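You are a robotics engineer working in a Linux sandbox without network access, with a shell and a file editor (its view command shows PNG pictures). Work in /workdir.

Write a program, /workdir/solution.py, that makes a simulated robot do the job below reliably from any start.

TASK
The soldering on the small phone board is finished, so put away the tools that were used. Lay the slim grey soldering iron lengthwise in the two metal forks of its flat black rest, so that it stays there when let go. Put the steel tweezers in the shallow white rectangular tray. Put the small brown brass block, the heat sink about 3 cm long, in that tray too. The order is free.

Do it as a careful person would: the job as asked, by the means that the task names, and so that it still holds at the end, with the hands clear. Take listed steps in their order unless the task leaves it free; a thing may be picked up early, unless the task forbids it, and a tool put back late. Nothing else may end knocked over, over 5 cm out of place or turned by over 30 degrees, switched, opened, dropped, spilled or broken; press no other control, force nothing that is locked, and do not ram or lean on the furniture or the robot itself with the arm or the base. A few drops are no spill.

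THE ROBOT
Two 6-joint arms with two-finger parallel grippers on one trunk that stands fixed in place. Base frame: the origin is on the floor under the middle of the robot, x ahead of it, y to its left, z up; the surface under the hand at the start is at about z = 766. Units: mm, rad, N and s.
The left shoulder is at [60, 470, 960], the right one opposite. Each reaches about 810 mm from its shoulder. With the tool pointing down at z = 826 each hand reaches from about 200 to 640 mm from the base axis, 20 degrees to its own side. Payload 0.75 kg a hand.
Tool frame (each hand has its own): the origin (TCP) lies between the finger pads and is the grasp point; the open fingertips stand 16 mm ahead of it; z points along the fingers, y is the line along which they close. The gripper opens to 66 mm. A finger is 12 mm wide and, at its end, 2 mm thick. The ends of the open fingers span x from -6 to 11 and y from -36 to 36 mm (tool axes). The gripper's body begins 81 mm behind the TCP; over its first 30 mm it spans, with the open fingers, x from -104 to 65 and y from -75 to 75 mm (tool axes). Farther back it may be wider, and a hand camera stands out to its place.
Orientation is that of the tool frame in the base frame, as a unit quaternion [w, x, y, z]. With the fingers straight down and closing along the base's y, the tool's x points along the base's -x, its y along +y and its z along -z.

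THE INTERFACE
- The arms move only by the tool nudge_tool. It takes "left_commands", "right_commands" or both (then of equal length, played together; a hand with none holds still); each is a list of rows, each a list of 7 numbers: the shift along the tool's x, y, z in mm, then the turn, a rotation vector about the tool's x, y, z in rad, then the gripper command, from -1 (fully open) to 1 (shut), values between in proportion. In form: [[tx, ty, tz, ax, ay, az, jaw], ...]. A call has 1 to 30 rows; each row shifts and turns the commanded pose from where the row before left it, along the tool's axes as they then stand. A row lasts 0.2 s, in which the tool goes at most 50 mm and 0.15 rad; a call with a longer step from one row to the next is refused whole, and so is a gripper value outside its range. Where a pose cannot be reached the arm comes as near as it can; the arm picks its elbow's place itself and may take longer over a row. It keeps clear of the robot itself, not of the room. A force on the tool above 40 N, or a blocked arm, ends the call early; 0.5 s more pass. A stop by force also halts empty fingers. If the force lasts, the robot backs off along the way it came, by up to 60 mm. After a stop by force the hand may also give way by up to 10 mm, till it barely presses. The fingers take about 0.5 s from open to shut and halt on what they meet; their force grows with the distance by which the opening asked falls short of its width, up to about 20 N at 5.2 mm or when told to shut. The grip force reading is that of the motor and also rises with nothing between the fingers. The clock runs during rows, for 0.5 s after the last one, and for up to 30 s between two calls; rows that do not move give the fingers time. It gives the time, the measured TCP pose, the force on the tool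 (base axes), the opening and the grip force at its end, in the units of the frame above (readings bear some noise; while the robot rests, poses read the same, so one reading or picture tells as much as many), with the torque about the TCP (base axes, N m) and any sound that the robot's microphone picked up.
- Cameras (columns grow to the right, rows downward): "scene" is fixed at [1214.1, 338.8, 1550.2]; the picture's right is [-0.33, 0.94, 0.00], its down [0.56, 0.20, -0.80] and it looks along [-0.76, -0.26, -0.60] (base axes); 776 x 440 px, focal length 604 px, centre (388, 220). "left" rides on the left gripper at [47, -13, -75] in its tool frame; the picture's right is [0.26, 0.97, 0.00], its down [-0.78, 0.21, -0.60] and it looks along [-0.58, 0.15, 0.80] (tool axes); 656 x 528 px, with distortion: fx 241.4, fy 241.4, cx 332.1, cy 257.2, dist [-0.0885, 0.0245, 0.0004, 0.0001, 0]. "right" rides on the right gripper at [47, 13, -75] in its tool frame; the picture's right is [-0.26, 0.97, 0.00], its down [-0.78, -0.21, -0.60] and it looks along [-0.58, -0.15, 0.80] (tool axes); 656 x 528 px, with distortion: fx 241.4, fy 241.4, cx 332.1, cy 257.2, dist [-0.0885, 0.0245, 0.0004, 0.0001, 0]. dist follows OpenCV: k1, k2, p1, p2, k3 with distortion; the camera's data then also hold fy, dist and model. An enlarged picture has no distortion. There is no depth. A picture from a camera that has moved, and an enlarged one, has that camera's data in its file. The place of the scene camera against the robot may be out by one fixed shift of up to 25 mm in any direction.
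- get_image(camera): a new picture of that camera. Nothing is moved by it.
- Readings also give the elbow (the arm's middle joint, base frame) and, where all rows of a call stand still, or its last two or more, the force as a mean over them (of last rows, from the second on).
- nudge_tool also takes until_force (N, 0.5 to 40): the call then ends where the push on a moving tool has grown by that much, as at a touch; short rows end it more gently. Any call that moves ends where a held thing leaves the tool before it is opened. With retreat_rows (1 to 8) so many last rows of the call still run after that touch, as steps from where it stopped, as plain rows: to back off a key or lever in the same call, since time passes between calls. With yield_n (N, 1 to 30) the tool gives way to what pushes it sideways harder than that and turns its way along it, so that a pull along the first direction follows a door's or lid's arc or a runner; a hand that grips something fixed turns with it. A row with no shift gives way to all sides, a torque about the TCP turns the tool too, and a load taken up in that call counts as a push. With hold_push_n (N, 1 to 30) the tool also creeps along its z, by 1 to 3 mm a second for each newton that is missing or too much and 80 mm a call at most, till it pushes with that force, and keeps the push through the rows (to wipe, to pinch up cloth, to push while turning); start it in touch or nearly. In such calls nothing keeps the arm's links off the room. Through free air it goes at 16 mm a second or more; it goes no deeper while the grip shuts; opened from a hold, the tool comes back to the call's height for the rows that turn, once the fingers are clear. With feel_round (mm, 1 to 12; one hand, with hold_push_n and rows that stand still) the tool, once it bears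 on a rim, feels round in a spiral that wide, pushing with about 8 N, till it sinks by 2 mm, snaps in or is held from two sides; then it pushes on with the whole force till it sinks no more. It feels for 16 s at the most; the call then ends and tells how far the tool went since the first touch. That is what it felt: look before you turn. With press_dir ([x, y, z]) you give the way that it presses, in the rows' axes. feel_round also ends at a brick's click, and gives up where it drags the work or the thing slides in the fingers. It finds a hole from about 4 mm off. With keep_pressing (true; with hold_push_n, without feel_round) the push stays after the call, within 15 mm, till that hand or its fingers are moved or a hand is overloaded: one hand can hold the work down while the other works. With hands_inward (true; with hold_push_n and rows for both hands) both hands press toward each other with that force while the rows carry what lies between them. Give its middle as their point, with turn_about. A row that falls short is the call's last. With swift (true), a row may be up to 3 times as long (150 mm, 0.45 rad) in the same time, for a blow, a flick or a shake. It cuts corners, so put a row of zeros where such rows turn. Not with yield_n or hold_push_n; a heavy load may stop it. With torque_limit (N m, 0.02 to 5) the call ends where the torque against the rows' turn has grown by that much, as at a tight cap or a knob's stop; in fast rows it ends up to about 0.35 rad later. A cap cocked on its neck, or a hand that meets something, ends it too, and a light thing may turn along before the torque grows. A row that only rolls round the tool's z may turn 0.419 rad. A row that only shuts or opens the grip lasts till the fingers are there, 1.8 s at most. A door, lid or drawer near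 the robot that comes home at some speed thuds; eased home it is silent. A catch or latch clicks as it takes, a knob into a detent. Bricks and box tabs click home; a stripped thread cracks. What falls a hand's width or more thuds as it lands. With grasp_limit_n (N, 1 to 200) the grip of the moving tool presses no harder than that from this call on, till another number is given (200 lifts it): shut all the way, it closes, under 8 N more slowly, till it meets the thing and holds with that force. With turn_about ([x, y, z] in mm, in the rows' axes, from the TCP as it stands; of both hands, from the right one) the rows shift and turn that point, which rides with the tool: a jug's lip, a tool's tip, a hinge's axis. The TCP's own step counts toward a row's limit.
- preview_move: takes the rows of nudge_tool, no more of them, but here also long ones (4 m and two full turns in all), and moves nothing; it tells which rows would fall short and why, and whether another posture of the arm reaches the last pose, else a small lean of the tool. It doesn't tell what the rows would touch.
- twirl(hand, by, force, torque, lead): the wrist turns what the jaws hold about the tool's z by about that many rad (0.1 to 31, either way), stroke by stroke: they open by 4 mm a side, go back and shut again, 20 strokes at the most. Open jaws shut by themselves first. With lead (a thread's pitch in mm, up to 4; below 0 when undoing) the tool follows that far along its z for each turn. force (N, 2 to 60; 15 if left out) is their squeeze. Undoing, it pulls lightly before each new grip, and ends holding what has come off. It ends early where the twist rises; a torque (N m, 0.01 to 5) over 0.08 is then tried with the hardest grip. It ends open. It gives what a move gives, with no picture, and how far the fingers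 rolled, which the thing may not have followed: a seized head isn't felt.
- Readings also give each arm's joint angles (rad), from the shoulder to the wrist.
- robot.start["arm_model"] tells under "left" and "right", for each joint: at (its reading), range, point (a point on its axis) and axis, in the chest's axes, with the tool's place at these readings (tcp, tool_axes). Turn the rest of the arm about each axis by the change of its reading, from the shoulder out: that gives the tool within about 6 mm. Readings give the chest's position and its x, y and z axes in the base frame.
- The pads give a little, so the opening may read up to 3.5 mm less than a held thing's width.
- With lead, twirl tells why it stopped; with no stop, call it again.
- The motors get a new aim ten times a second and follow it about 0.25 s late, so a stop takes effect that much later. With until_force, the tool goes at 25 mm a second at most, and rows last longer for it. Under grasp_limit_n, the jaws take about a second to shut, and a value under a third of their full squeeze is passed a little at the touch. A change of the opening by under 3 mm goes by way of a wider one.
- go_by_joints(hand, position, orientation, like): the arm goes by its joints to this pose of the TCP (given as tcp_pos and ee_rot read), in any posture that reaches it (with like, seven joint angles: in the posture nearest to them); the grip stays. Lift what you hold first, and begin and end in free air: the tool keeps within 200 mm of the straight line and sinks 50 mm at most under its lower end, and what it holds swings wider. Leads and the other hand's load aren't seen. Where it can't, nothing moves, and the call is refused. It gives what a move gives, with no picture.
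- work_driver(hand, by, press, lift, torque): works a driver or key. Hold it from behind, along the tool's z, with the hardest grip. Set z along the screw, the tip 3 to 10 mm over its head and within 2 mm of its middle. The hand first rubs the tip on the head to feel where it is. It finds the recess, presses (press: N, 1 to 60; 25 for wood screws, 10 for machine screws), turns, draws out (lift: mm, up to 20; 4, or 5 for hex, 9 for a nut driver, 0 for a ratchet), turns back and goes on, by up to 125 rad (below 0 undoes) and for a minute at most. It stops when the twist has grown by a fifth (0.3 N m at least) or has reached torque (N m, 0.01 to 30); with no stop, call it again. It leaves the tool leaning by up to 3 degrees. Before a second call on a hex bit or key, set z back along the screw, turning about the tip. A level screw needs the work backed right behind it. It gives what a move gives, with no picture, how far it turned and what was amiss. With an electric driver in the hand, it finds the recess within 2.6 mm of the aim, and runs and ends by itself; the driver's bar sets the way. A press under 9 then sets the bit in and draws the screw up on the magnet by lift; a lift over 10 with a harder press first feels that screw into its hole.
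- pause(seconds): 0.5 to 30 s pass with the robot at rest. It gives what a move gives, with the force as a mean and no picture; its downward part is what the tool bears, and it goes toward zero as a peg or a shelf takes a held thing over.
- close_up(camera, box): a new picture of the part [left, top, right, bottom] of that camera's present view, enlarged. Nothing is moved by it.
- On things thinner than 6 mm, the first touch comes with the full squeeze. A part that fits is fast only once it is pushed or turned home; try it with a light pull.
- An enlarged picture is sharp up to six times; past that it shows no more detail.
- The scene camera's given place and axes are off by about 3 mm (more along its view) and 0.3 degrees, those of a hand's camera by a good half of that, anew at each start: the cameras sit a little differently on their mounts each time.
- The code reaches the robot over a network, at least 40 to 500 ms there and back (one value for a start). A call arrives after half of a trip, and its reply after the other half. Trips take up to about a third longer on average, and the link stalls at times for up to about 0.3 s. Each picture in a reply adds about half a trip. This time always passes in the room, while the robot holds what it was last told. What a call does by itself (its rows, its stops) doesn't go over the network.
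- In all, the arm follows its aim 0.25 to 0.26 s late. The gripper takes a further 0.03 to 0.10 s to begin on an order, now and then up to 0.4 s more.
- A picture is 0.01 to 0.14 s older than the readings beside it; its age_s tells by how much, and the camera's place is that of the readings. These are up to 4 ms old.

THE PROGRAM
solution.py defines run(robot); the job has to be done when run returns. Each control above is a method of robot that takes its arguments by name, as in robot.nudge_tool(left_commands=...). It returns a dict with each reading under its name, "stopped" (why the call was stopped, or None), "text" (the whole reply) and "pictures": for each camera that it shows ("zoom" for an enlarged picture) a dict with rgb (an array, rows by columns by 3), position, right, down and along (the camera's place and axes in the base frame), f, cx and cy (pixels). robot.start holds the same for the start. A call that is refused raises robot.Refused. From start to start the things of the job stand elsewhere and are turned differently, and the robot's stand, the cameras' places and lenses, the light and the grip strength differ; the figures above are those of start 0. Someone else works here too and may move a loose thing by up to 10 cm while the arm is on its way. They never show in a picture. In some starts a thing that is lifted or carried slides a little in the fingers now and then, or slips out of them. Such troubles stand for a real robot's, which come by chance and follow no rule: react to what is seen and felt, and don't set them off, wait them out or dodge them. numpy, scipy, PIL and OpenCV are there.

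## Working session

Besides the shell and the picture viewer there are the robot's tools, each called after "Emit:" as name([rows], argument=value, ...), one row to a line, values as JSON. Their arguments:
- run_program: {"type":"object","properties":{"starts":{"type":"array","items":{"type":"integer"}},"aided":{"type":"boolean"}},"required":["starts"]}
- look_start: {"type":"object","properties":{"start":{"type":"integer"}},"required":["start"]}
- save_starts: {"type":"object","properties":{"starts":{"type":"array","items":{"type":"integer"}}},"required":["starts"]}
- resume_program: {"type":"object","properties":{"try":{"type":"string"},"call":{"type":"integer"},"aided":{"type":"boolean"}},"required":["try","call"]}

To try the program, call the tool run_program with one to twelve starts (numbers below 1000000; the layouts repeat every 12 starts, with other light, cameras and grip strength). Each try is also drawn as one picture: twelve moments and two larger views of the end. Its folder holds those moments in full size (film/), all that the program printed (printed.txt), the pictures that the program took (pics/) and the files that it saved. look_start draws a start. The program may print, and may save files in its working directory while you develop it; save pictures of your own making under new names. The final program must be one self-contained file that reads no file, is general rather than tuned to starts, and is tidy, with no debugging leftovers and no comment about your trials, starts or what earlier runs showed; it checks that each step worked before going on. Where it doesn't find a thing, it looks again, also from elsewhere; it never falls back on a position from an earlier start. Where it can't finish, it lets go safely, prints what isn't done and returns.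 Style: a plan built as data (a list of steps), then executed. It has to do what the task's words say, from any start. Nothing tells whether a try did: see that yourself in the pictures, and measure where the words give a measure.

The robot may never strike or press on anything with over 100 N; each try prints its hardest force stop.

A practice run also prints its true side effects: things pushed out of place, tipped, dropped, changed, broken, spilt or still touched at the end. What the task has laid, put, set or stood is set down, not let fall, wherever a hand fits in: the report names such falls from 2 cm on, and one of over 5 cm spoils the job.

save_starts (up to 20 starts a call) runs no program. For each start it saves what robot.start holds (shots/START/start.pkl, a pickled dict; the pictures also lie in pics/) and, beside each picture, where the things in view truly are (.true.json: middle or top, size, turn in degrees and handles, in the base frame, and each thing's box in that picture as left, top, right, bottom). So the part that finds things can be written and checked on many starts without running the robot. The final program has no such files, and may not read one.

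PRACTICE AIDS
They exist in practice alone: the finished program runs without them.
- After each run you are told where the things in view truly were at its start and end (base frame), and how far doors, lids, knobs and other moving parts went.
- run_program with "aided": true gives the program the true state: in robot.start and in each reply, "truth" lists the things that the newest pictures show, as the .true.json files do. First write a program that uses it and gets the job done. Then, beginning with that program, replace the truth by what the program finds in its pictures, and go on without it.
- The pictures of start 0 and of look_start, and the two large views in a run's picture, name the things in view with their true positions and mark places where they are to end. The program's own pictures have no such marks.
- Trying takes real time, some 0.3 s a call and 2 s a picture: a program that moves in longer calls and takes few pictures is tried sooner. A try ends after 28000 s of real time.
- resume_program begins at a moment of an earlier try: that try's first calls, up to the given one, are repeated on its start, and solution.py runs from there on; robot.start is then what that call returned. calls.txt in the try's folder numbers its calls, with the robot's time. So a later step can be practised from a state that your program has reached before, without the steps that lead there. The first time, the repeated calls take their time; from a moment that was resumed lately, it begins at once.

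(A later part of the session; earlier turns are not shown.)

Emit:
run_program(starts=[86,87,88,89,90], aided=true)

```text
start 86: the program ran to its end; ended at 863 s after 411 calls; force stops 0; side effects: none; picture: runs/016_start86/film.png
truly, at the start (base frame, mm): soldering iron middle [362.0, -36.0, 776.0], turned -27.0 degrees; iron rest top [446.0, -50.0, 803.0], turned 151.0 degrees; steel tweezers middle [411.0, 149.0, 775.0], turned 173.0 degrees; parts tray top [460.0, 220.0, 770.0], turned -92.0 degrees; brass heat sink middle [607.0, 95.0, 774.0], turned 35.0 degrees; tweezer leaf middle [402.0, 151.0, 775.0], turned to -0.0 degrees (shut 0.0, open 10.0); hot air wand middle [382.0, 381.0, 902.0], turned -96.0 degrees; red test plug middle [380.0, 332.0, 811.0], turned -99.0 degrees; parts tray middle [460.0, 220.0, 774.0], turned -90.0 degrees; black test plug middle [371.0, 342.0, 805.0], turned -99.0 degrees; meter max button middle [458.0, 312.0, 802.0], slid to -0.0 (shut 0.0, open 2.0); sim holder middle [400.0, 74.0, 772.0], turned -83.0 degrees; phone main board middle [422.0, 83.0, 771.0], turned -83.0 degrees; meter range dial middle [424.0, 343.0, 802.0], turned to -0.0 degrees (shut -120.0, open 120.0); shield can middle [424.0, 66.0, 772.0], turned -83.0 degrees; multimeter middle [457.0, 336.0, 781.0], turned -99.0 degrees
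truly, at the end (base frame, mm): soldering iron middle [429.0, -42.0, 806.0], turned -116.0 degrees; iron rest top [446.0, -50.0, 803.0], turned 151.0 degrees; steel tweezers middle [467.0, 213.0, 781.0], turned -68.0 degrees; parts tray top [464.0, 218.0, 770.0], turned -93.0 degrees; brass heat sink middle [451.0, 186.0, 776.0], turned 41.0 degrees; hot air wand middle [382.0, 381.0, 902.0], turned -96.0 degrees; red test plug middle [380.0, 332.0, 811.0], turned -99.0 degrees; black test plug middle [371.0, 342.0, 805.0], turned -99.0 degrees; glue cap middle [334.0, -259.0, 767.0], turned -93.0 degrees; glue tube middle [392.0, -262.0, 775.0], turned -93.0 degrees; meter range dial middle [424.0, 343.0, 802.0], turned to -0.0 degrees (shut -120.0, open 120.0); gold usb-c plug middle [388.0, -297.0, 763.0], turned -96.0 degrees; meter max button middle [458.0, 312.0, 802.0], slid to -0.0 (shut 0.0, open 2.0); black usb-c plug middle [411.0, -238.0, 763.0], turned -85.0 degrees; charging port board middle [392.0, -318.0, 760.0], turned -90.0 degrees; blue bit holder middle [446.0, -239.0, 763.0], turned -71.0 degrees
truly, parts that move: tweezer leaf turns from 0 (shut) to 10 (open) degrees: -0 at the start, -0 to 9.5 on the way, -0 at the end; meter max button slides from 0 (shut) to 2 (open) mm: -0 at the start, -0 to -0 on the way, -0 at the end; meter range dial turns from -120 (shut) to 120 (open) degrees: -0 at the start, -0 to -0 on the way, -0 at the end; iron temperature knob turns from -120 (shut) to 120 (open) degrees: 0 at the start, 0 to 0 on the way, 0 at the end; uv torch button slides from 0 (shut) to 2 (open) mm: -0 at the start, -0 to -0 on the way, -0 at the end; meter hold button slides from 0 (shut) to 2 (open) mm: -0 at the start, -0 to -0 on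 the way, -0 at the end
Setback with the soldering iron, at carry: it slipped out of the fingers
Setback with the soldering iron, at set_down: the iron rest is not where it was
Setback with the tweezers, at carry: it slipped out of the fingers
Setback with the tweezers, at set_down: the tray is not where it was
Setback with the heat sink, at carry: it slipped out of the fingers
Done: the soldering iron into the iron rest
Done: the tweezers into the tray
Done: the heat sink into the tray

start 87: the program ran to its end; ended at 650 s after 264 calls; force stops 0; side effects: none; picture: runs/016_start87/film.png
truly, at the start (base frame, mm): soldering iron middle [366.0, -87.0, 776.0], turned -23.0 degrees; iron rest top [447.0, -102.0, 804.0], turned 153.0 degrees; steel tweezers middle [411.0, 98.0, 775.0], turned 173.0 degrees; parts tray top [460.0, 170.0, 770.0], turned -92.0 degrees; brass heat sink middle [610.0, 57.0, 774.0], turned 82.0 degrees; hot air wand middle [382.0, 331.0, 902.0], turned -96.0 degrees; red test plug middle [381.0, 282.0, 811.0], turned -99.0 degrees; black test plug middle [371.0, 292.0, 805.0], turned -99.0 degrees; meter max button middle [458.0, 262.0, 802.0], slid to -0.0 (shut 0.0, open 2.0); meter range dial middle [424.0, 293.0, 802.0], turned to -0.0 degrees (shut -120.0, open 120.0); tweezer leaf middle [402.0, 100.0, 775.0], turned to -0.0 degrees (shut 0.0, open 10.0); parts tray middle [460.0, 170.0, 774.0], turned -90.0 degrees; multimeter middle [457.0, 286.0, 781.0], turned -99.0 degrees; phone main board middle [422.0, 32.0, 771.0], turned -83.0 degrees; sim holder middle [400.0, 24.0, 772.0], turned -83.0 degrees; iron temperature knob middle [351.0, 412.0, 849.0], turned to 0.0 degrees (shut -120.0,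 open 120.0)
truly, at the end (base frame, mm): soldering iron middle [432.0, -92.0, 807.0], turned -117.0 degrees; iron rest top [448.0, -100.0, 803.0], turned 152.0 degrees; steel tweezers middle [455.0, 170.0, 781.0], turned -104.0 degrees; parts tray top [460.0, 170.0, 770.0], turned -92.0 degrees; brass heat sink middle [483.0, 138.0, 776.0], turned 87.0 degrees; hot air wand middle [382.0, 331.0, 902.0], turned -96.0 degrees; red test plug middle [381.0, 282.0, 811.0], turned -99.0 degrees; black test plug middle [371.0, 292.0, 805.0], turned -99.0 degrees; glue cap middle [334.0, -309.0, 767.0], turned -93.0 degrees; meter range dial middle [424.0, 293.0, 802.0], turned to -0.0 degrees (shut -120.0, open 120.0); glue tube middle [392.0, -312.0, 775.0], turned -93.0 degrees; meter max button middle [458.0, 262.0, 802.0], slid to -0.0 (shut 0.0, open 2.0); black usb-c plug middle [411.0, -288.0, 763.0], turned -86.0 degrees; gold usb-c plug middle [388.0, -347.0, 763.0], turned -96.0 degrees; meter hold button middle [466.0, 313.0, 798.0], slid to -0.0 (shut 0.0, open 2.0); round opening pick middle [445.0, -200.0, 770.0], turned -90.0 degrees
truly, parts that move: meter max button slides from 0 (shut) to 2 (open) mm: -0 at the start, -0 to -0 on the way, -0 at the end; meter range dial turns from -120 (shut) to 120 (open) degrees: -0 at the start, -0 to -0 on the way, -0 at the end; tweezer leaf turns from 0 (shut) to 10 (open) degrees: -0 at the start, -0 to 10.5 on the way, -0 at the end; iron temperature knob turns from -120 (shut) to 120 (open) degrees: 0 at the start, 0 to 0 on the way, 0 at the end; air flow knob turns from -120 (shut) to 120 (open) degrees: -120 at the start, -120 to -120 on the way, -120 at the end; meter hold button slides from 0 (shut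) to 2 (open) mm: -0 at the start, -0 to -0 on the way, -0 at the end; uv torch button slides from 0 (shut) to 2 (open) mm: -0 at the start, -0 to -0 on the way, -0 at the end
Setback with the soldering iron, at carry: it slipped out of the fingers
Setback with the soldering iron, at set_down: the iron rest is not where it was
Setback with the tweezers, at carry: it slipped out of the fingers
Setback with the heat sink, at carry: it slipped out of the fingers
Done: the soldering iron into the iron rest
Done: the tweezers into the tray
Done: the heat sink into the tray

start 88: the program ran to its end; ended at 601 s after 266 calls; force stops 0; side effects: none; picture: runs/016_start88/film.png
truly, at the start (base frame, mm): soldering iron middle [362.0, -35.0, 776.0], turned -27.0 degrees; iron rest top [446.0, -51.0, 803.0], turned 150.0 degrees; steel tweezers middle [411.0, 149.0, 775.0], turned 173.0 degrees; parts tray top [460.0, 220.0, 770.0], turned -92.0 degrees; brass heat sink middle [592.0, 126.0, 774.0], turned 161.0 degrees; iron rest middle [458.0, -57.0, 800.0], turned -119.0 degrees; dirty usb cable middle [454.0, -117.0, 771.0]; round opening pick middle [445.0, -150.0, 770.0], turned -90.0 degrees; red backing film middle [465.0, -140.0, 770.0], turned -90.0 degrees; hot air wand middle [382.0, 381.0, 902.0], turned -96.0 degrees; sim holder middle [400.0, 74.0, 772.0], turned -83.0 degrees; shield can middle [424.0, 66.0, 772.0], turned -83.0 degrees; brown usb-c plug middle [495.0, -168.0, 769.0], turned -76.0 degrees; phone main board middle [422.0, 83.0, 771.0], turned -83.0 degrees; black usb-c plug middle [411.0, -238.0, 763.0], turned -86.0 degrees; cable tag middle [395.0, -245.0, 762.0], turned -90.0 degrees
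truly, at the end (base frame, mm): soldering iron middle [431.0, -40.0, 806.0], turned -118.0 degrees; iron rest top [446.0, -51.0, 803.0], turned 150.0 degrees; steel tweezers middle [465.0, 221.0, 771.0], turned 110.0 degrees; parts tray top [460.0, 220.0, 770.0], turned -92.0 degrees; brass heat sink middle [485.0, 176.0, 778.0], turned 169.0 degrees; hot air wand middle [382.0, 381.0, 902.0], turned -96.0 degrees; red test plug middle [380.0, 332.0, 811.0], turned -99.0 degrees; black test plug middle [371.0, 342.0, 805.0], turned -99.0 degrees; glue cap middle [334.0, -259.0, 767.0], turned -93.0 degrees; glue tube middle [392.0, -262.0, 775.0], turned -93.0 degrees; meter range dial middle [424.0, 343.0, 802.0], turned to -0.0 degrees (shut -120.0, open 120.0); gold usb-c plug middle [388.0, -297.0, 763.0], turned -96.0 degrees; meter max button middle [458.0, 312.0, 802.0], slid to -0.0 (shut 0.0, open 2.0); black usb-c plug middle [411.0, -238.0, 763.0], turned -86.0 degrees; charging port board middle [392.0, -318.0, 760.0], turned -90.0 degrees; tweezer leaf middle [464.0, 223.0, 780.0], turned to -0.0 degrees (shut 0.0, open 10.0)
truly, parts that move: iron temperature knob turns from -120 (shut) to 120 (open) degrees: 0 at the start, 0 to 0 on the way, 0 at the end; meter range dial turns from -120 (shut) to 120 (open) degrees: -0 at the start, -0 to -0 on the way, -0 at the end; tweezer leaf turns from 0 (shut) to 10 (open) degrees: -0 at the start, -0 to 10.5 on the way, -0 at the end; meter max button slides from 0 (shut) to 2 (open) mm: -0 at the start, -0 to -0 on the way, -0 at the end; uv torch button slides from 0 (shut) to 2 (open) mm: -0 at the start, -0 to -0 on the way, -0 at the end; meter hold button slides from 0 (shut) to 2 (open) mm: -0 at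 the start, -0 to -0 on the way, -0 at the end
Setback with the soldering iron, at carry: it slipped out of the fingers
Setback with the soldering iron, at set_down: the iron rest is not where it was
Setback with the tweezers, at carry: it slipped out of the fingers
Setback with the heat sink, at carry: it slipped out of the fingers
Done: the soldering iron into the iron rest
Done: the tweezers into the tray
Done: the heat sink into the tray

start 89: the program ran to its end; ended at 1121 s after 449 calls; force stops 0; side effects: none; picture: runs/016_start89/film.png
truly, at the start (base frame, mm): soldering iron middle [364.0, -36.0, 776.0], turned -25.0 degrees; iron rest top [445.0, -53.0, 803.0], turned 148.0 degrees; steel tweezers middle [411.0, 149.0, 775.0], turned 172.0 degrees; parts tray top [460.0, 220.0, 770.0], turned -92.0 degrees; brass heat sink middle [519.0, 127.0, 774.0], turned -51.0 degrees; hot air wand middle [382.0, 381.0, 902.0], turned -96.0 degrees; red test plug middle [380.0, 332.0, 811.0], turned -99.0 degrees; iron rest middle [456.0, -60.0, 800.0], turned -121.0 degrees; dirty usb cable middle [454.0, -117.0, 771.0]; black test plug middle [371.0, 342.0, 805.0], turned -99.0 degrees; round opening pick middle [445.0, -150.0, 770.0], turned -90.0 degrees; red backing film middle [465.0, -140.0, 770.0], turned -90.0 degrees; meter range dial middle [424.0, 343.0, 802.0], turned to -0.0 degrees (shut -120.0, open 120.0); meter max button middle [458.0, 312.0, 802.0], slid to -0.0 (shut 0.0, open 2.0); glue cap middle [334.0, -259.0, 767.0], turned -93.0 degrees; black usb-c plug middle [411.0, -238.0, 763.0], turned -86.0 degrees
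truly, at the end (base frame, mm): soldering iron middle [429.0, -44.0, 806.0], turned -117.0 degrees; iron rest top [445.0, -53.0, 802.0], turned 148.0 degrees; steel tweezers middle [458.0, 220.0, 771.0], turned 70.0 degrees; parts tray top [460.0, 220.0, 770.0], turned -92.0 degrees; brass heat sink middle [476.0, 192.0, 776.0], turned -102.0 degrees; hot air wand middle [382.0, 381.0, 902.0], turned -96.0 degrees; red test plug middle [380.0, 332.0, 811.0], turned -99.0 degrees; black test plug middle [371.0, 342.0, 805.0], turned -99.0 degrees; glue cap middle [334.0, -259.0, 767.0], turned -93.0 degrees; glue tube middle [392.0, -262.0, 775.0], turned -93.0 degrees; meter range dial middle [424.0, 343.0, 802.0], turned to -0.0 degrees (shut -120.0, open 120.0); gold usb-c plug middle [388.0, -297.0, 763.0], turned -96.0 degrees; black usb-c plug middle [411.0, -238.0, 763.0], turned -86.0 degrees; meter max button middle [458.0, 312.0, 802.0], slid to -0.0 (shut 0.0, open 2.0); charging port board middle [392.0, -318.0, 760.0], turned -90.0 degrees; tweezer leaf middle [458.0, 222.0, 780.0], turned to -0.0 degrees (shut 0.0, open 10.0)
truly, parts that move: meter range dial turns from -120 (shut) to 120 (open) degrees: -0 at the start, -0 to -0 on the way, -0 at the end; meter max button slides from 0 (shut) to 2 (open) mm: -0 at the start, -0 to -0 on the way, -0 at the end; uv torch button slides from 0 (shut) to 2 (open) mm: -0 at the start, -0 to -0 on the way, -0 at the end; iron temperature knob turns from -120 (shut) to 120 (open) degrees: 0 at the start, 0 to 0 on the way, 0 at the end; tweezer leaf turns from 0 (shut) to 10 (open) degrees: -0 at the start, -0 to 10.5 on the way, -0 at the end; meter hold button slides from 0 (shut) to 2 (open) mm: -0 at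 the start, -0 to -0 on the way, -0 at the end
Setback with the soldering iron, at carry: it slipped out of the fingers
Setback with the soldering iron, at set_down: the iron rest is not where it was
Setback with the tweezers, at carry: it slipped out of the fingers
Setback with the tweezers, at approach: the tweezers is not where it was
Setback with the tweezers, at set_down: the tray is not where it was
Setback with the heat sink, at approach: the heat sink is not where it was
Setback with the heat sink, at carry: it slipped out of the fingers
Done: the soldering iron into the iron rest
Done: the tweezers into the tray
Done: the heat sink into the tray

start 90: the program ran to its end; ended at 965 s after 444 calls; force stops 3, the hardest at 40 N; side effects: meter was pushed out of place; picture: runs/016_start90/film.png
truly, at the start (base frame, mm): soldering iron middle [416.0, -37.0, 776.0], turned -23.0 degrees; iron rest top [497.0, -49.0, 804.0], turned 153.0 degrees; steel tweezers middle [461.0, 149.0, 775.0], turned 173.0 degrees; parts tray top [510.0, 220.0, 770.0], turned -92.0 degrees; brass heat sink middle [674.0, 128.0, 774.0], turned -158.0 degrees; hot air wand middle [432.0, 381.0, 902.0], turned -96.0 degrees; red test plug middle [430.0, 332.0, 811.0], turned -99.0 degrees; black test plug middle [421.0, 342.0, 805.0], turned -99.0 degrees; meter max button middle [508.0, 312.0, 802.0], slid to -0.0 (shut 0.0, open 2.0); meter range dial middle [474.0, 343.0, 802.0], turned to -0.0 degrees (shut -120.0, open 120.0); meter hold button middle [516.0, 363.0, 798.0], slid to -0.0 (shut 0.0, open 2.0); multimeter middle [507.0, 336.0, 781.0], turned -99.0 degrees; iron temperature knob middle [401.0, 463.0, 849.0], turned to 0.0 degrees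 (shut -120.0, open 120.0); parts tray middle [510.0, 220.0, 774.0], turned -90.0 degrees; tweezer leaf middle [452.0, 151.0, 775.0], turned to -0.0 degrees (shut 0.0, open 10.0); iron switch middle [404.0, 461.0, 801.0], slid to -0.0 (shut 0.0, open 12.0)
truly, at the end (base frame, mm): soldering iron middle [480.0, -42.0, 806.0], turned -114.0 degrees; iron rest top [497.0, -49.0, 803.0], turned 153.0 degrees; steel tweezers middle [469.0, 162.0, 775.0], turned 176.0 degrees; parts tray top [512.0, 219.0, 770.0], turned -91.0 degrees; brass heat sink middle [517.0, 205.0, 775.0], turned -87.0 degrees; hot air wand middle [432.0, 381.0, 902.0], turned -96.0 degrees; red test plug middle [427.0, 367.0, 806.0], turned -86.0 degrees; glue cap middle [384.0, -259.0, 767.0], turned -93.0 degrees; black test plug middle [415.0, 375.0, 801.0], turned -86.0 degrees; glue tube middle [442.0, -262.0, 775.0], turned -93.0 degrees; gold usb-c plug middle [438.0, -297.0, 763.0], turned -96.0 degrees; tweezer leaf middle [460.0, 164.0, 775.0], turned to -0.0 degrees (shut 0.0, open 10.0); meter range dial middle [466.0, 389.0, 797.0], turned to 0.0 degrees (shut -120.0, open 120.0); black usb-c plug middle [461.0, -238.0, 763.0], turned -85.0 degrees; charging port board middle [442.0, -318.0, 760.0], turned -90.0 degrees; meter max button middle [507.0, 366.0, 795.0], slid to -0.0 (shut 0.0, open 2.0)
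truly, parts that move: meter max button slides from 0 (shut) to 2 (open) mm: -0 at the start, -0 to -0 on the way, -0 at the end; meter range dial turns from -120 (shut) to 120 (open) degrees: -0 at the start, -0 to -0 on the way, 0 at the end; meter hold button slides from 0 (shut) to 2 (open) mm: -0 at the start, -0 to -0 on the way, -0 at the end; iron temperature knob turns from -120 (shut) to 120 (open) degrees: 0 at the start, 0 to 0 on the way, 0 at the end; tweezer leaf turns from 0 (shut) to 10 (open) degrees: -0 at the start, -0 to 10.5 on the way, -0 at the end; iron switch slides from 0 (shut) to 12 (open) mm: -0 at the start, -0 to -0 on the way, -0 at the end; uv torch button slides from 0 (shut) to 2 (open) mm: -0 at the start, -0 to -0 on the way, -0 at the end
Setback with the soldering iron, at carry: it slipped out of the fingers
Setback with the soldering iron, at set_down: the iron rest is not where it was
Setback with the tweezers, at carry: it slipped out of the fingers
Setback with the tweezers, at set_down: the tray is not where it was
Setback with the tweezers, at set_down: the tray is not where it was
Setback with the tweezers, at set_down: the tray is not where it was
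Setback with the tweezers, at set_down: the tray is not where it was
Setback with the heat sink, at carry: it slipped out of the fingers
Done: the soldering iron into the iron rest
NOT done: the tweezers into the tray
Done: the heat sink into the tray
```

```bash
cd /workdir && ls runs | tail -20 && cat runs/016_start90/log.txt | cut -c1-220 | head -150
```

```text
012_start68
012_start73
013_start38
013_start43
013_start76
013_start77
013_start78
013_start79
013_start80
013_start81
014_start82
014_start83
014_start84
014_start85
015_start76
016_start86
016_start87
016_start88
016_start89
016_start90
0 0s STEP look_round soldering iron
1 2s     TRUTH soldering iron (416. -37. 776. -23.)
1 2s     TRUTH iron rest (497. -49. 804. 153.)
1 2s     TRUTH steel tweezers (461. 149. 775. 173.)
1 2s     TRUTH parts tray (510. 220. 770. -92.)
1 2s     TRUTH brass heat sink (674. 128. 774. -158.)
1 2s     TRUTH iron rest (509. -55. 801. -117.)
1 2s   stroke left 6 [ 0  1 -1  0  1  0] [ 0.9  1.2 -8.4 -0.   7.2 -1.1] miss [0.3 0.3 2. ]
2 6s   stroke left 11 [-1 -1  1  1 -1 -1] [  8.4  15.4  -8.  -10.5   8.4  10.6] miss [ 1.3 -0.9 -2.3]
3 8s   stroke right 9 [-1 -1  1  0  1 -1] [-4.2 15.9 -9.2 -1.1  7.7 -4.2] miss [ 2.4  0.6 -2.1]
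8 13s     TRUTH parts tray (510. 220. 774. -90.)
8 13s   stroke left 13 [ 1  1 -1 -1 -1  1] [ 2.5  1.  -7.4 -8.7  6.2  6.5] miss [ 0.1 -0.9  1.7]
11 16s   stroke left 9 [ 1  1 -1  1 -1  1] [-2.9 -6.8 10.3  3.4 -7.7 -8.8] miss [-1.2 -0.4  0.7]
14 21s   stroke left 15 [-1 -1  1 -1  1 -1] [ 4.5  8.2 -3.3 -1.9 -0.8  0.5] miss [ 1.8 -0.7 -1.5]
15 25s   stroke right 15 [ 1  1 -1  0  1  1] [ -3.4   4.2 -11.7  -0.8   2.   -5.3] miss [2.9 0.8 1.4]
18 28s   stroke right 7 [-1  1 -1 -1 -1  1] [  6.8 -16.5  18.9  -6.9  -5.7   5. ] miss [-3.6 -0.4  3.3]
21 32s   stroke right 14 [ 1 -1  1  1  1  1] [  2.1  10.4 -15.5  -0.6  12.4   6.1] miss [0.7 1.7 1.5]
21 32s mount left [ 0.25 -1.52 -0.59] 0.894
21 32s mount right [ 4.07  2.14 -0.56] 0.876
21 32s scale 4 [95.14 95.71 96.77 96.4 ]
21 32s   rough tray 0.77 [491.38 198.64 767.73]@90.1,[-2.05 -0.06]
21 32s detect tray 0.771 [491.38 198.64 767.72]@-89.9,[2.06 0.06]
21 32s   rough iron rest 0.662 [493.22 -75.78 785.92]@-27.3,[5.19 3.84]
21 32s detect iron rest 0.663 [493.22 -75.79 785.92]@-27.3,[5.2  3.85]
21 32s scale (0.997 0.992)
21 32s   survey left [379.9 140.9 948.3] ([-19.92 -20.98   2.35  -1.68   1.7   -0.94] [0.74 0.97 0.8 ])
21 32s   survey left [501.2 130.4 939.3] ([-19.11 -19.52   0.46  -1.1    1.59  -1.09] [1.07 0.7  0.8 ])
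21 32s   survey right [357.1 -70.8 948.6] ([-16.93 -18.69   1.51  -0.92  -2.22   2.91] [0.75 1.14 0.9 ])
21 32s   survey right [443.6 -69.6 936.7] ([-17.54 -16.89   3.12  -1.69  -2.14   2.87] [0.66 0.82 0.5 ])
21 32s STEP find soldering iron
21 32s   rough iron rest 0.684 [493.14 -76.19 786.03]@-27.3,[5.19 3.6 ]
21 32s detect iron rest 0.685 [493.15 -76.23 785.98]@-27.3,[5.28 3.51]
21 32s   rough soldering iron 0.806 [398.48 -57.03 776.52]@67.0,[ 3.74 -0.05]
21 32s detect soldering iron 0.807 [398.48 -57.02 776.51]@67.0,[3.72 0.  ]
21 32s STEP find tweezers
21 32s   rough tray 0.777 [491.58 199.63 767.93]@90.0,[-1.9  -0.13]
21 32s detect tray 0.777 [491.58 199.63 767.93]@90.0,[-1.91 -0.13]
21 32s   rough tweezers 0.77 [438.05 128.4  774.57]@-97.4,[0.34 0.58]
21 32s detect tweezers 0.771 [438.04 128.43 774.58]@-97.4,[0.32 0.48]
21 32s STEP find heat sink
21 32s   rough heat sink 0.677 [656.29 106.78 773.22]@-146.3,[-1.14 -2.45]
21 32s detect heat sink 0.677 [656.29 106.82 773.2 ]@-146.4,[-1.27 -3.05]
21 32s STEP choose_grasp soldering iron
21 32s grasp right ((-47 0 0) [0. 1. 0.] 13.2 5. 1.175) 2.575 [381.55 -96.88 784.46] yaw 67 z [ 0. -0. -1.] span 519 q [ 0.84  0.99  1.08  0.04  1.08 -0.28]
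21 32s STEP approach soldering iron
22 67s   stroke right 16 [-1  1 -1  1  1 -1] [  0.1   4.6   0.    1.3 -11.8   4.9] miss [ 1.08  1.61 -2.41]
24 71s   stroke right 7 [ 0  1  1  1 -1  0] [ 0.4 -2.3  9.2  1.3  6.3 -1.1] miss [-2.94 -2.56 -1.3 ]
25 72s   stroke right 3 [ 0 -1  1  0  1  0] [ 0.1 -1.1 -0.5  2.1 -4.2 -3.6] miss [0.46 1.14 0.7 ]
26 72s   locate right [398.2 -80.3 822.5] ([-1.57  0.45  0.1  -0.    0.11  0.13] [0.96 0.72 1.07])
27 72s confirm soldering iron 0.79 [ 0.03  0.06  0.11  0.04 -0.01 -0.06] [398.51 -56.97 776.62]
28 77s   stroke right 7 [-1  1  1  0 -1  0] [-2.3 -3.9  8.2 -0.2  0.8 -2.5] miss [-0.58 -2.51 -0.16]
29 79s   stroke right 3 [-1 -1  1  0  0  0] [-0.4 -4.1 -3.4 -0.1  6.2 -0.3] miss [0.52 0.29 3.04]
30 81s   stroke right 3 [ 0 -1 -1  0  1  0] [-0.8 -4.  -3.2  0.9  1.6 -1.2] miss [1.12 0.89 2.94]
31 82s   stroke right 3 [-1 -1 -1  0  0  0] [ 1.1 -2.6  1.8 -2.1 -0.   1.9] miss [-0.28 -0.01  0.84]
32 82s   locate right [400.6 -79.8 799.4] ([ 0.17  0.24 -0.35  0.08 -0.13 -0.05] [0.9  0.82 1.08])
33 82s confirm soldering iron 0.76 [-0.07 -0.03 -0.11 -0.09  0.04  0.01] [398.44 -57.   776.51]
34 86s   stroke right 6 [ 1  1  1 -1 -1  0] [ 0.2  5.  -2.3  3.3  5.3 -2.9] miss [-1.29 -0.37 -1.98]
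35 88s   stroke right 3 [ 0  1 -1  1  1  0] [-0.6  2.  -0.7 -3.1 -6.1 -2.6] miss [ 1.41  0.23 -0.88]
36 90s   stroke right 3 [-1  1  0 -1 -1  0] [-0.1  0.8  0.6  1.9 -5.4 -2.7] miss [ 0.31  0.73 -0.58]
37 91s   stroke right 3 [ 0  1  0  0 -1  0] [-1.3  0.4 -0.8  4.2  4.1 -4.8] miss [-0.49 -0.37  0.02]
38 91s   locate right [400.7 -79.8 787.3] ([-0.13 -0.3  -0.41  0.18 -0.02 -0.07] [1.   0.94 1.22])
39 91s confirm soldering iron 0.76 [ 0.08  0.11  0.12 -0.13  0.06  0.  ] [398.52 -56.89 776.63]
40 94s   stroke right 4 [-1  1 -1  1  1 -1] [ 0.4  3.7 -9.7  0.4  5.2 -1.3] miss [0.89 1.42 0.63]
41 96s   stroke right 3 [ 0  1 -1  0  1  0] [ 0.5  1.7 -2.2  0.5 -0.2 -1.4] miss [ 0.09  0.62 -0.27]
41 96s STEP take soldering iron
41 96s at grasp [-0.08 -0.63  0.26 -0.    0.   -0.  ]
42 99s     TRUTH soldering iron (417. -37. 776. -23.)
42 99s closed 12.
43 101s     TRUTH soldering iron (415. -37. 784. -23.)
43 101s   stroke right 8 [ 0 -1 -1  0  1  0] [ -0.8 -13.2   3.6  -2.4  -0.1  -0.6] miss [1.29 0.15 5.87]
44 103s     TRUTH soldering iron (417. -37. 790. -23.)
44 103s   stroke right 5 [-1 -1  1 -1  0  0] [-0.6 -0.   1.7  3.  -2.3 -3. ] miss [-0.21  0.05 -0.43]
45 103s   locate right [400.4 -79.8 798.7] ([ 0.08 -0.26 -0.01 -0.07 -0.11 -0.14] [1.64 2.32 1.26])
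46 103s inspect soldering iron 0.81 (106 107 108 107 106 52 95 49 108 103 107) [ 0.06 -0.18 -0.17  0.   -0.13 -0.02] [399.12 -56.57 791.61] opening 12.
46 103s STEP carry soldering iron
46 103s berth 1.386 [-29.    0.   23.1] 0. [424.23 -46.24 812.64] yaw -26 z [ 0.17  0.29 -0.94] span 522 q [0.82 0.97 1.07 0.14 0.79 1.26]
47 107s     TRUTH soldering iron (416. -37. 839. -23.)
47 107s   stroke right 7 [ 0 -1 -1  0  1  0] [-0.7  3.4 -3.9 -0.1  0.8 -0.6] miss [ 0.72  0.21 -0.69]
47 107s FAULT (carry soldering iron) 17 30
48 114s     TRUTH soldering iron (413. -22. 776. -32.)
48 114s STOP injected chest axes: [[1.0, 0.0, 0.0], [0.0, 1.0, 0.0], [0.0, 0.0, 1.0]]
49 116s SETBACK it slipped out of the fingers
49 116s STEP look_round soldering iron
50 118s   stroke right 4 [ 0 -1 -1  0  1  1] [  0.6 -17.3 -11.1  -1.1   5.2  -2.7] miss [ 2.56  2.91 12.25]
51 120s   stroke right 4 [ 1 -1 -1  0  1  0] [-2.2 -9.5  3.8  3.2 -3.8 -3.8] miss [0.86 0.11 3.95]
52 124s   stroke right 14 [ 1 -1  1 -1  1  1] [  1.2  17.9 -14.8   4.4   2.8  -6.2] miss [ 1.75  4.07 -1.46]
58 130s   stroke left 14 [ 1  1 -1  1 -1  1] [-2.9 -2.8  0.9  1.7  2.2 -5.6] miss [-1.11 -0.29  1.06]
61 134s   stroke left 9 [ 1  1 -1  1 -1  1] [ 0.7 -4.   5.7 -0.   1.2 -1. ] miss [-0.91  1.26  0.28]
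64 138s   stroke left 15 [-1 -1  1 -1  1 -1] [-2.1 -1.2 -3.4 -0.2  2.6 -2. ] miss [-0.44 -0.52  1.38]
65 142s   stroke right 15 [ 1  1 -1  1  1  1] [ -0.3 -17.8  -0.2  -2.2  -0.5  -3.8] miss [ 0.73 -0.05  9.38]
66 144s   stroke right 3 [ 0 -1  0 -1  0 -1] [ -0.8 -15.   -6.7  -1.   11.5   1.9] miss [ 0.13 -0.85  9.88]
67 145s   stroke right 3 [-1 -1 -1  0  1  0] [  1.3 -10.9   5.1  -3.3  -1.3   5.6] miss [-0.47 -0.55  4.18]
70 148s   stroke right 7 [-1  1 -1 -1 -1  1] [ 0.2 -9.3  2.9 -4.  -3.9  6. ] miss [ 0.73 -0.08  4.64]
73 152s   stroke right 14 [ 1 -1  1  1  1  1] [-1.1 19.9 -2.7  1.9  4.7 -4.7] miss [ 1.05  1.27 -5.76]
74 154s   stroke right 3 [-1  1 -1  0  1 -1] [-2.1  1.6 -2.1  5.  -0.7 -3.5] miss [0.25 0.77 0.14]
74 154s   survey left [400.9 161.2 947. ] ([-19.97 -21.1    2.28  -1.63   1.66  -0.92] [0.91 1.   0.89])
74 154s   survey left [520.  148.2 939.5] ([-18.57 -19.02   0.02  -1.17   1.63  -1.08] [1.32 1.24 0.96])
74 154s   survey right [377.7 -51.2 944.7] ([-17.13 -18.56   1.22  -1.    -2.2    2.62] [0.75 1.05 0.73])
74 154s   survey right [456.9 -52.6 932.4] ([-18.21 -17.14   2.83  -1.64  -2.3    2.6 ] [0.64 0.8  0.45])
74 154s confirm iron rest 0.69 [-0.05  0.07  0.06  0.1  -0.03 -0.09] [493.1  -76.17 786.04]
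74 154s confirm soldering iron 0.46 [-5.76 16.16 -0.17  1.12 -0.27 -3.14] [392.76 -40.74 776.46]
74 154s confirm tray 0.79 [-0.01 -0.06 -0.03 -0.05 -0.05  0.04] [491.56 199.57 767.9 ]
74 154s confirm tweezers 0.76 [ 0.05  0.29  0.03 -0.07 -0.32 -0.07] [438.09 128.72 774.6 ]
74 154s confirm heat sink 0.67 [-0.06  0.03 -0.1  -0.02 -0.07  0.3 ] [656.23 106.85 773.1 ]
74 154s STEP find soldering iron
74 154s   rough soldering iron 0.14 [401.82 -50.53 778.39]@66.4,[2.16 0.03]
74 154s   rough soldering iron 0.781 [394.47 -41.92 776.6 ]@61.0,[4.14 0.11]
74 154s detect soldering iron 0.781 [394.47 -41.92 776.59]@61.0,[4.14 0.11]
74 154s STEP find tweezers
74 154s STEP find heat sink
74 154s STEP choose_grasp soldering iron
74 154s grasp right ((-47 0 0) [0. 1. 0.] 13.2 5. 1.175) 3.667 [372.96 -80.74 784.88] yaw 61 z [ 0.04  0.08 -1.  ] span 510 q [ 0.87  0.96  1.14  0.06  0.96 -0.16]
74 154s STEP approach soldering iron
75 188s   stroke right 16 [-1  1 -1  1 -1 -1] [ 1.4 -6.2 -7.2 -4.2  5.4  2.1] miss [1.07 1.3  5.27]
77 192s   stroke right 6 [ 0  1  1  1 -1 -1] [ 0.5 -6.1  1.8  0.9  2.5  2.9] miss [-0.48  0.09  2.69]
78 192s   locate right [392.4 -63.9 821.1] ([-0.1  -0.37 -0.56 -0.02 -0.18 -0.04] [0.93 0.78 1.38])
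79 192s confirm soldering iron 0.74 [ 0.16  0.21  0.12 -0.13  0.07 -0.  ] [394.63 -41.71 776.71]
80 196s   stroke right 6 [ 1  1  1  0 -1  0] [ 1.3 -3.4 -1.6  0.3 -3.5  5.2] miss [0.59 1.81 2.26]
81 198s   stroke right 3 [ 1 -1 -1  0 -1  1] [ 2.1 -3.4  5.3 -2.4  1.   7.3] miss [-1.51 -0.69  0.26]
82 200s   stroke right 3 [ 1 -1  1 -1  0  1] [-2.6 -3.1 -0.8  3.1 -4.8 -7.3] miss [1.79 0.81 1.96]
83 201s   stroke right 3 [-1 -1  0  1 -1 -1] [-2.3 -3.3  0.3  1.1  1.3 -5.9] miss [ 0.89 -0.49  1.66]
84 201s   locate right [391.4 -63.3 799.4] ([-0.39 -0.96 -2.51  0.19 -1.28  0.34] [1.34 1.19 2.19])
85 201s confirm soldering iron 0.71 [ 0.13  0.02  0.13 -0.08  0.05 -0.03] [394.76 -41.69 776.85]
86 205s   stroke right 6 [-1  1  1  0 -1 -1] [ 0.1 -4.8  1.5  2.8 -1.8 -0.2] miss [0.03 0.84 2.14]
87 207s   stroke right 3 [ 0 -1  1  1  0  0] [ 1.4 -4.  -0.7 -1.9  0.9  3.7] miss [0.13 0.84 2.24]
88 208s   stroke right 3 [ 1 -1  0  0  0  1] [ 0.5 -3.2 -1.   0.5 -0.2  1.5] miss [0.33 0.94 1.94]
89 210s   stroke right 3 [ 1 -1  0  0  0  0] [ 1.  -2.7 -0.8 -1.8 -0.2  3.2] miss [0.33 0.74 1.64]
90 210s   locate right [392.2 -64.6 786.7] ([-0.02 -0.51 -1.79  0.25 -0.98  0.21] [1.18 1.19 1.78])
91 210s confirm soldering iron 0.71 [ 0.02 -0.06  0.23 -0.13  0.07  0.01] [394.78 -41.75 777.07]
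92 213s   stroke right 4 [ 1  1 -1 -1 -1  1] [ 0.6 -4.2  2.1 -2.2 -4.7  3. ] miss [0.68 0.67 1.7 ]
93 215s   stroke right 4 [ 1 -1  1 -1 -1  0] [-2.4 -3.8  3.   3.5  0.9 -1.2] miss [ 0.18 -0.83  1.2 ]
94 217s   stroke right 3 [-1 -1  1  1  0  0] [-0.2 -2.3 -5.3  2.4  5.8 -2.6] miss [0.48 1.07 2.6 ]
94 217s STEP take soldering iron
94 217s at grasp [-0.49 -1.04 -2.61 -0.   -0.   -0.  ]
95 219s     TRUTH soldering iron (412. -22. 776. -32.)
95 219s closed 12.
96 222s     TRUTH soldering iron (412. -22. 788. -32.)
96 222s   stroke right 8 [ 0 -1 -1  0  1  0] [ 1.1 -2.2 -4.7 -3.3  3.6  3.7] miss [0.77 0.98 2.38]
97 222s   locate right [390.  -66.4 794.3] ([-0.09  0.16 -1.01 -0.04 -0.51 -0.11] [1.85 3.05 2.36])
98 222s inspect soldering iron 0.81 (97 102 102 102 100 52 97 42 101 42 102) [-1.57 -0.44 -0.06 -0.   -0.39  0.43] [393.93 -42.25 788.85] opening 12.
98 222s STEP carry soldering iron
98 222s FAULT belief
98 222s berth 0.653 [-29.    0.   23.1] 0. [410.25 -73.09 811.03] yaw -26 z [ 0.18  0.13 -0.98] span 516 q [ 0.85  0.94  1.11 -0.02  0.89  1.39]
99 226s     TRUTH soldering iron (410. -24. 836. -31.)
99 226s   stroke right 7 [ 1 -1 -1  0  1  0] [ 0.6 -2.2 -3.5 -2.8 -1.5  7.1] miss [1.2  1.14 2.14]
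100 232s     TRUTH soldering iron (460. -53. 835. -90.)
101 237s     TRUTH soldering iron (470. -71. 835. -119.)
101 237s   stroke right 49 [ 1  1 -1 -1 -1  1] [ 0.8 -7.   3.8 -4.2 -1.4  2. ] miss [ 0.15 -0.23  2.74]
101 237s STEP set_down soldering iron
102 237s   locate right [429.3 -56.4 839.9] ([ 0.21 -0.17 -0.86  0.02 -0.   -0.03] [1.02 1.41 0.81])
```

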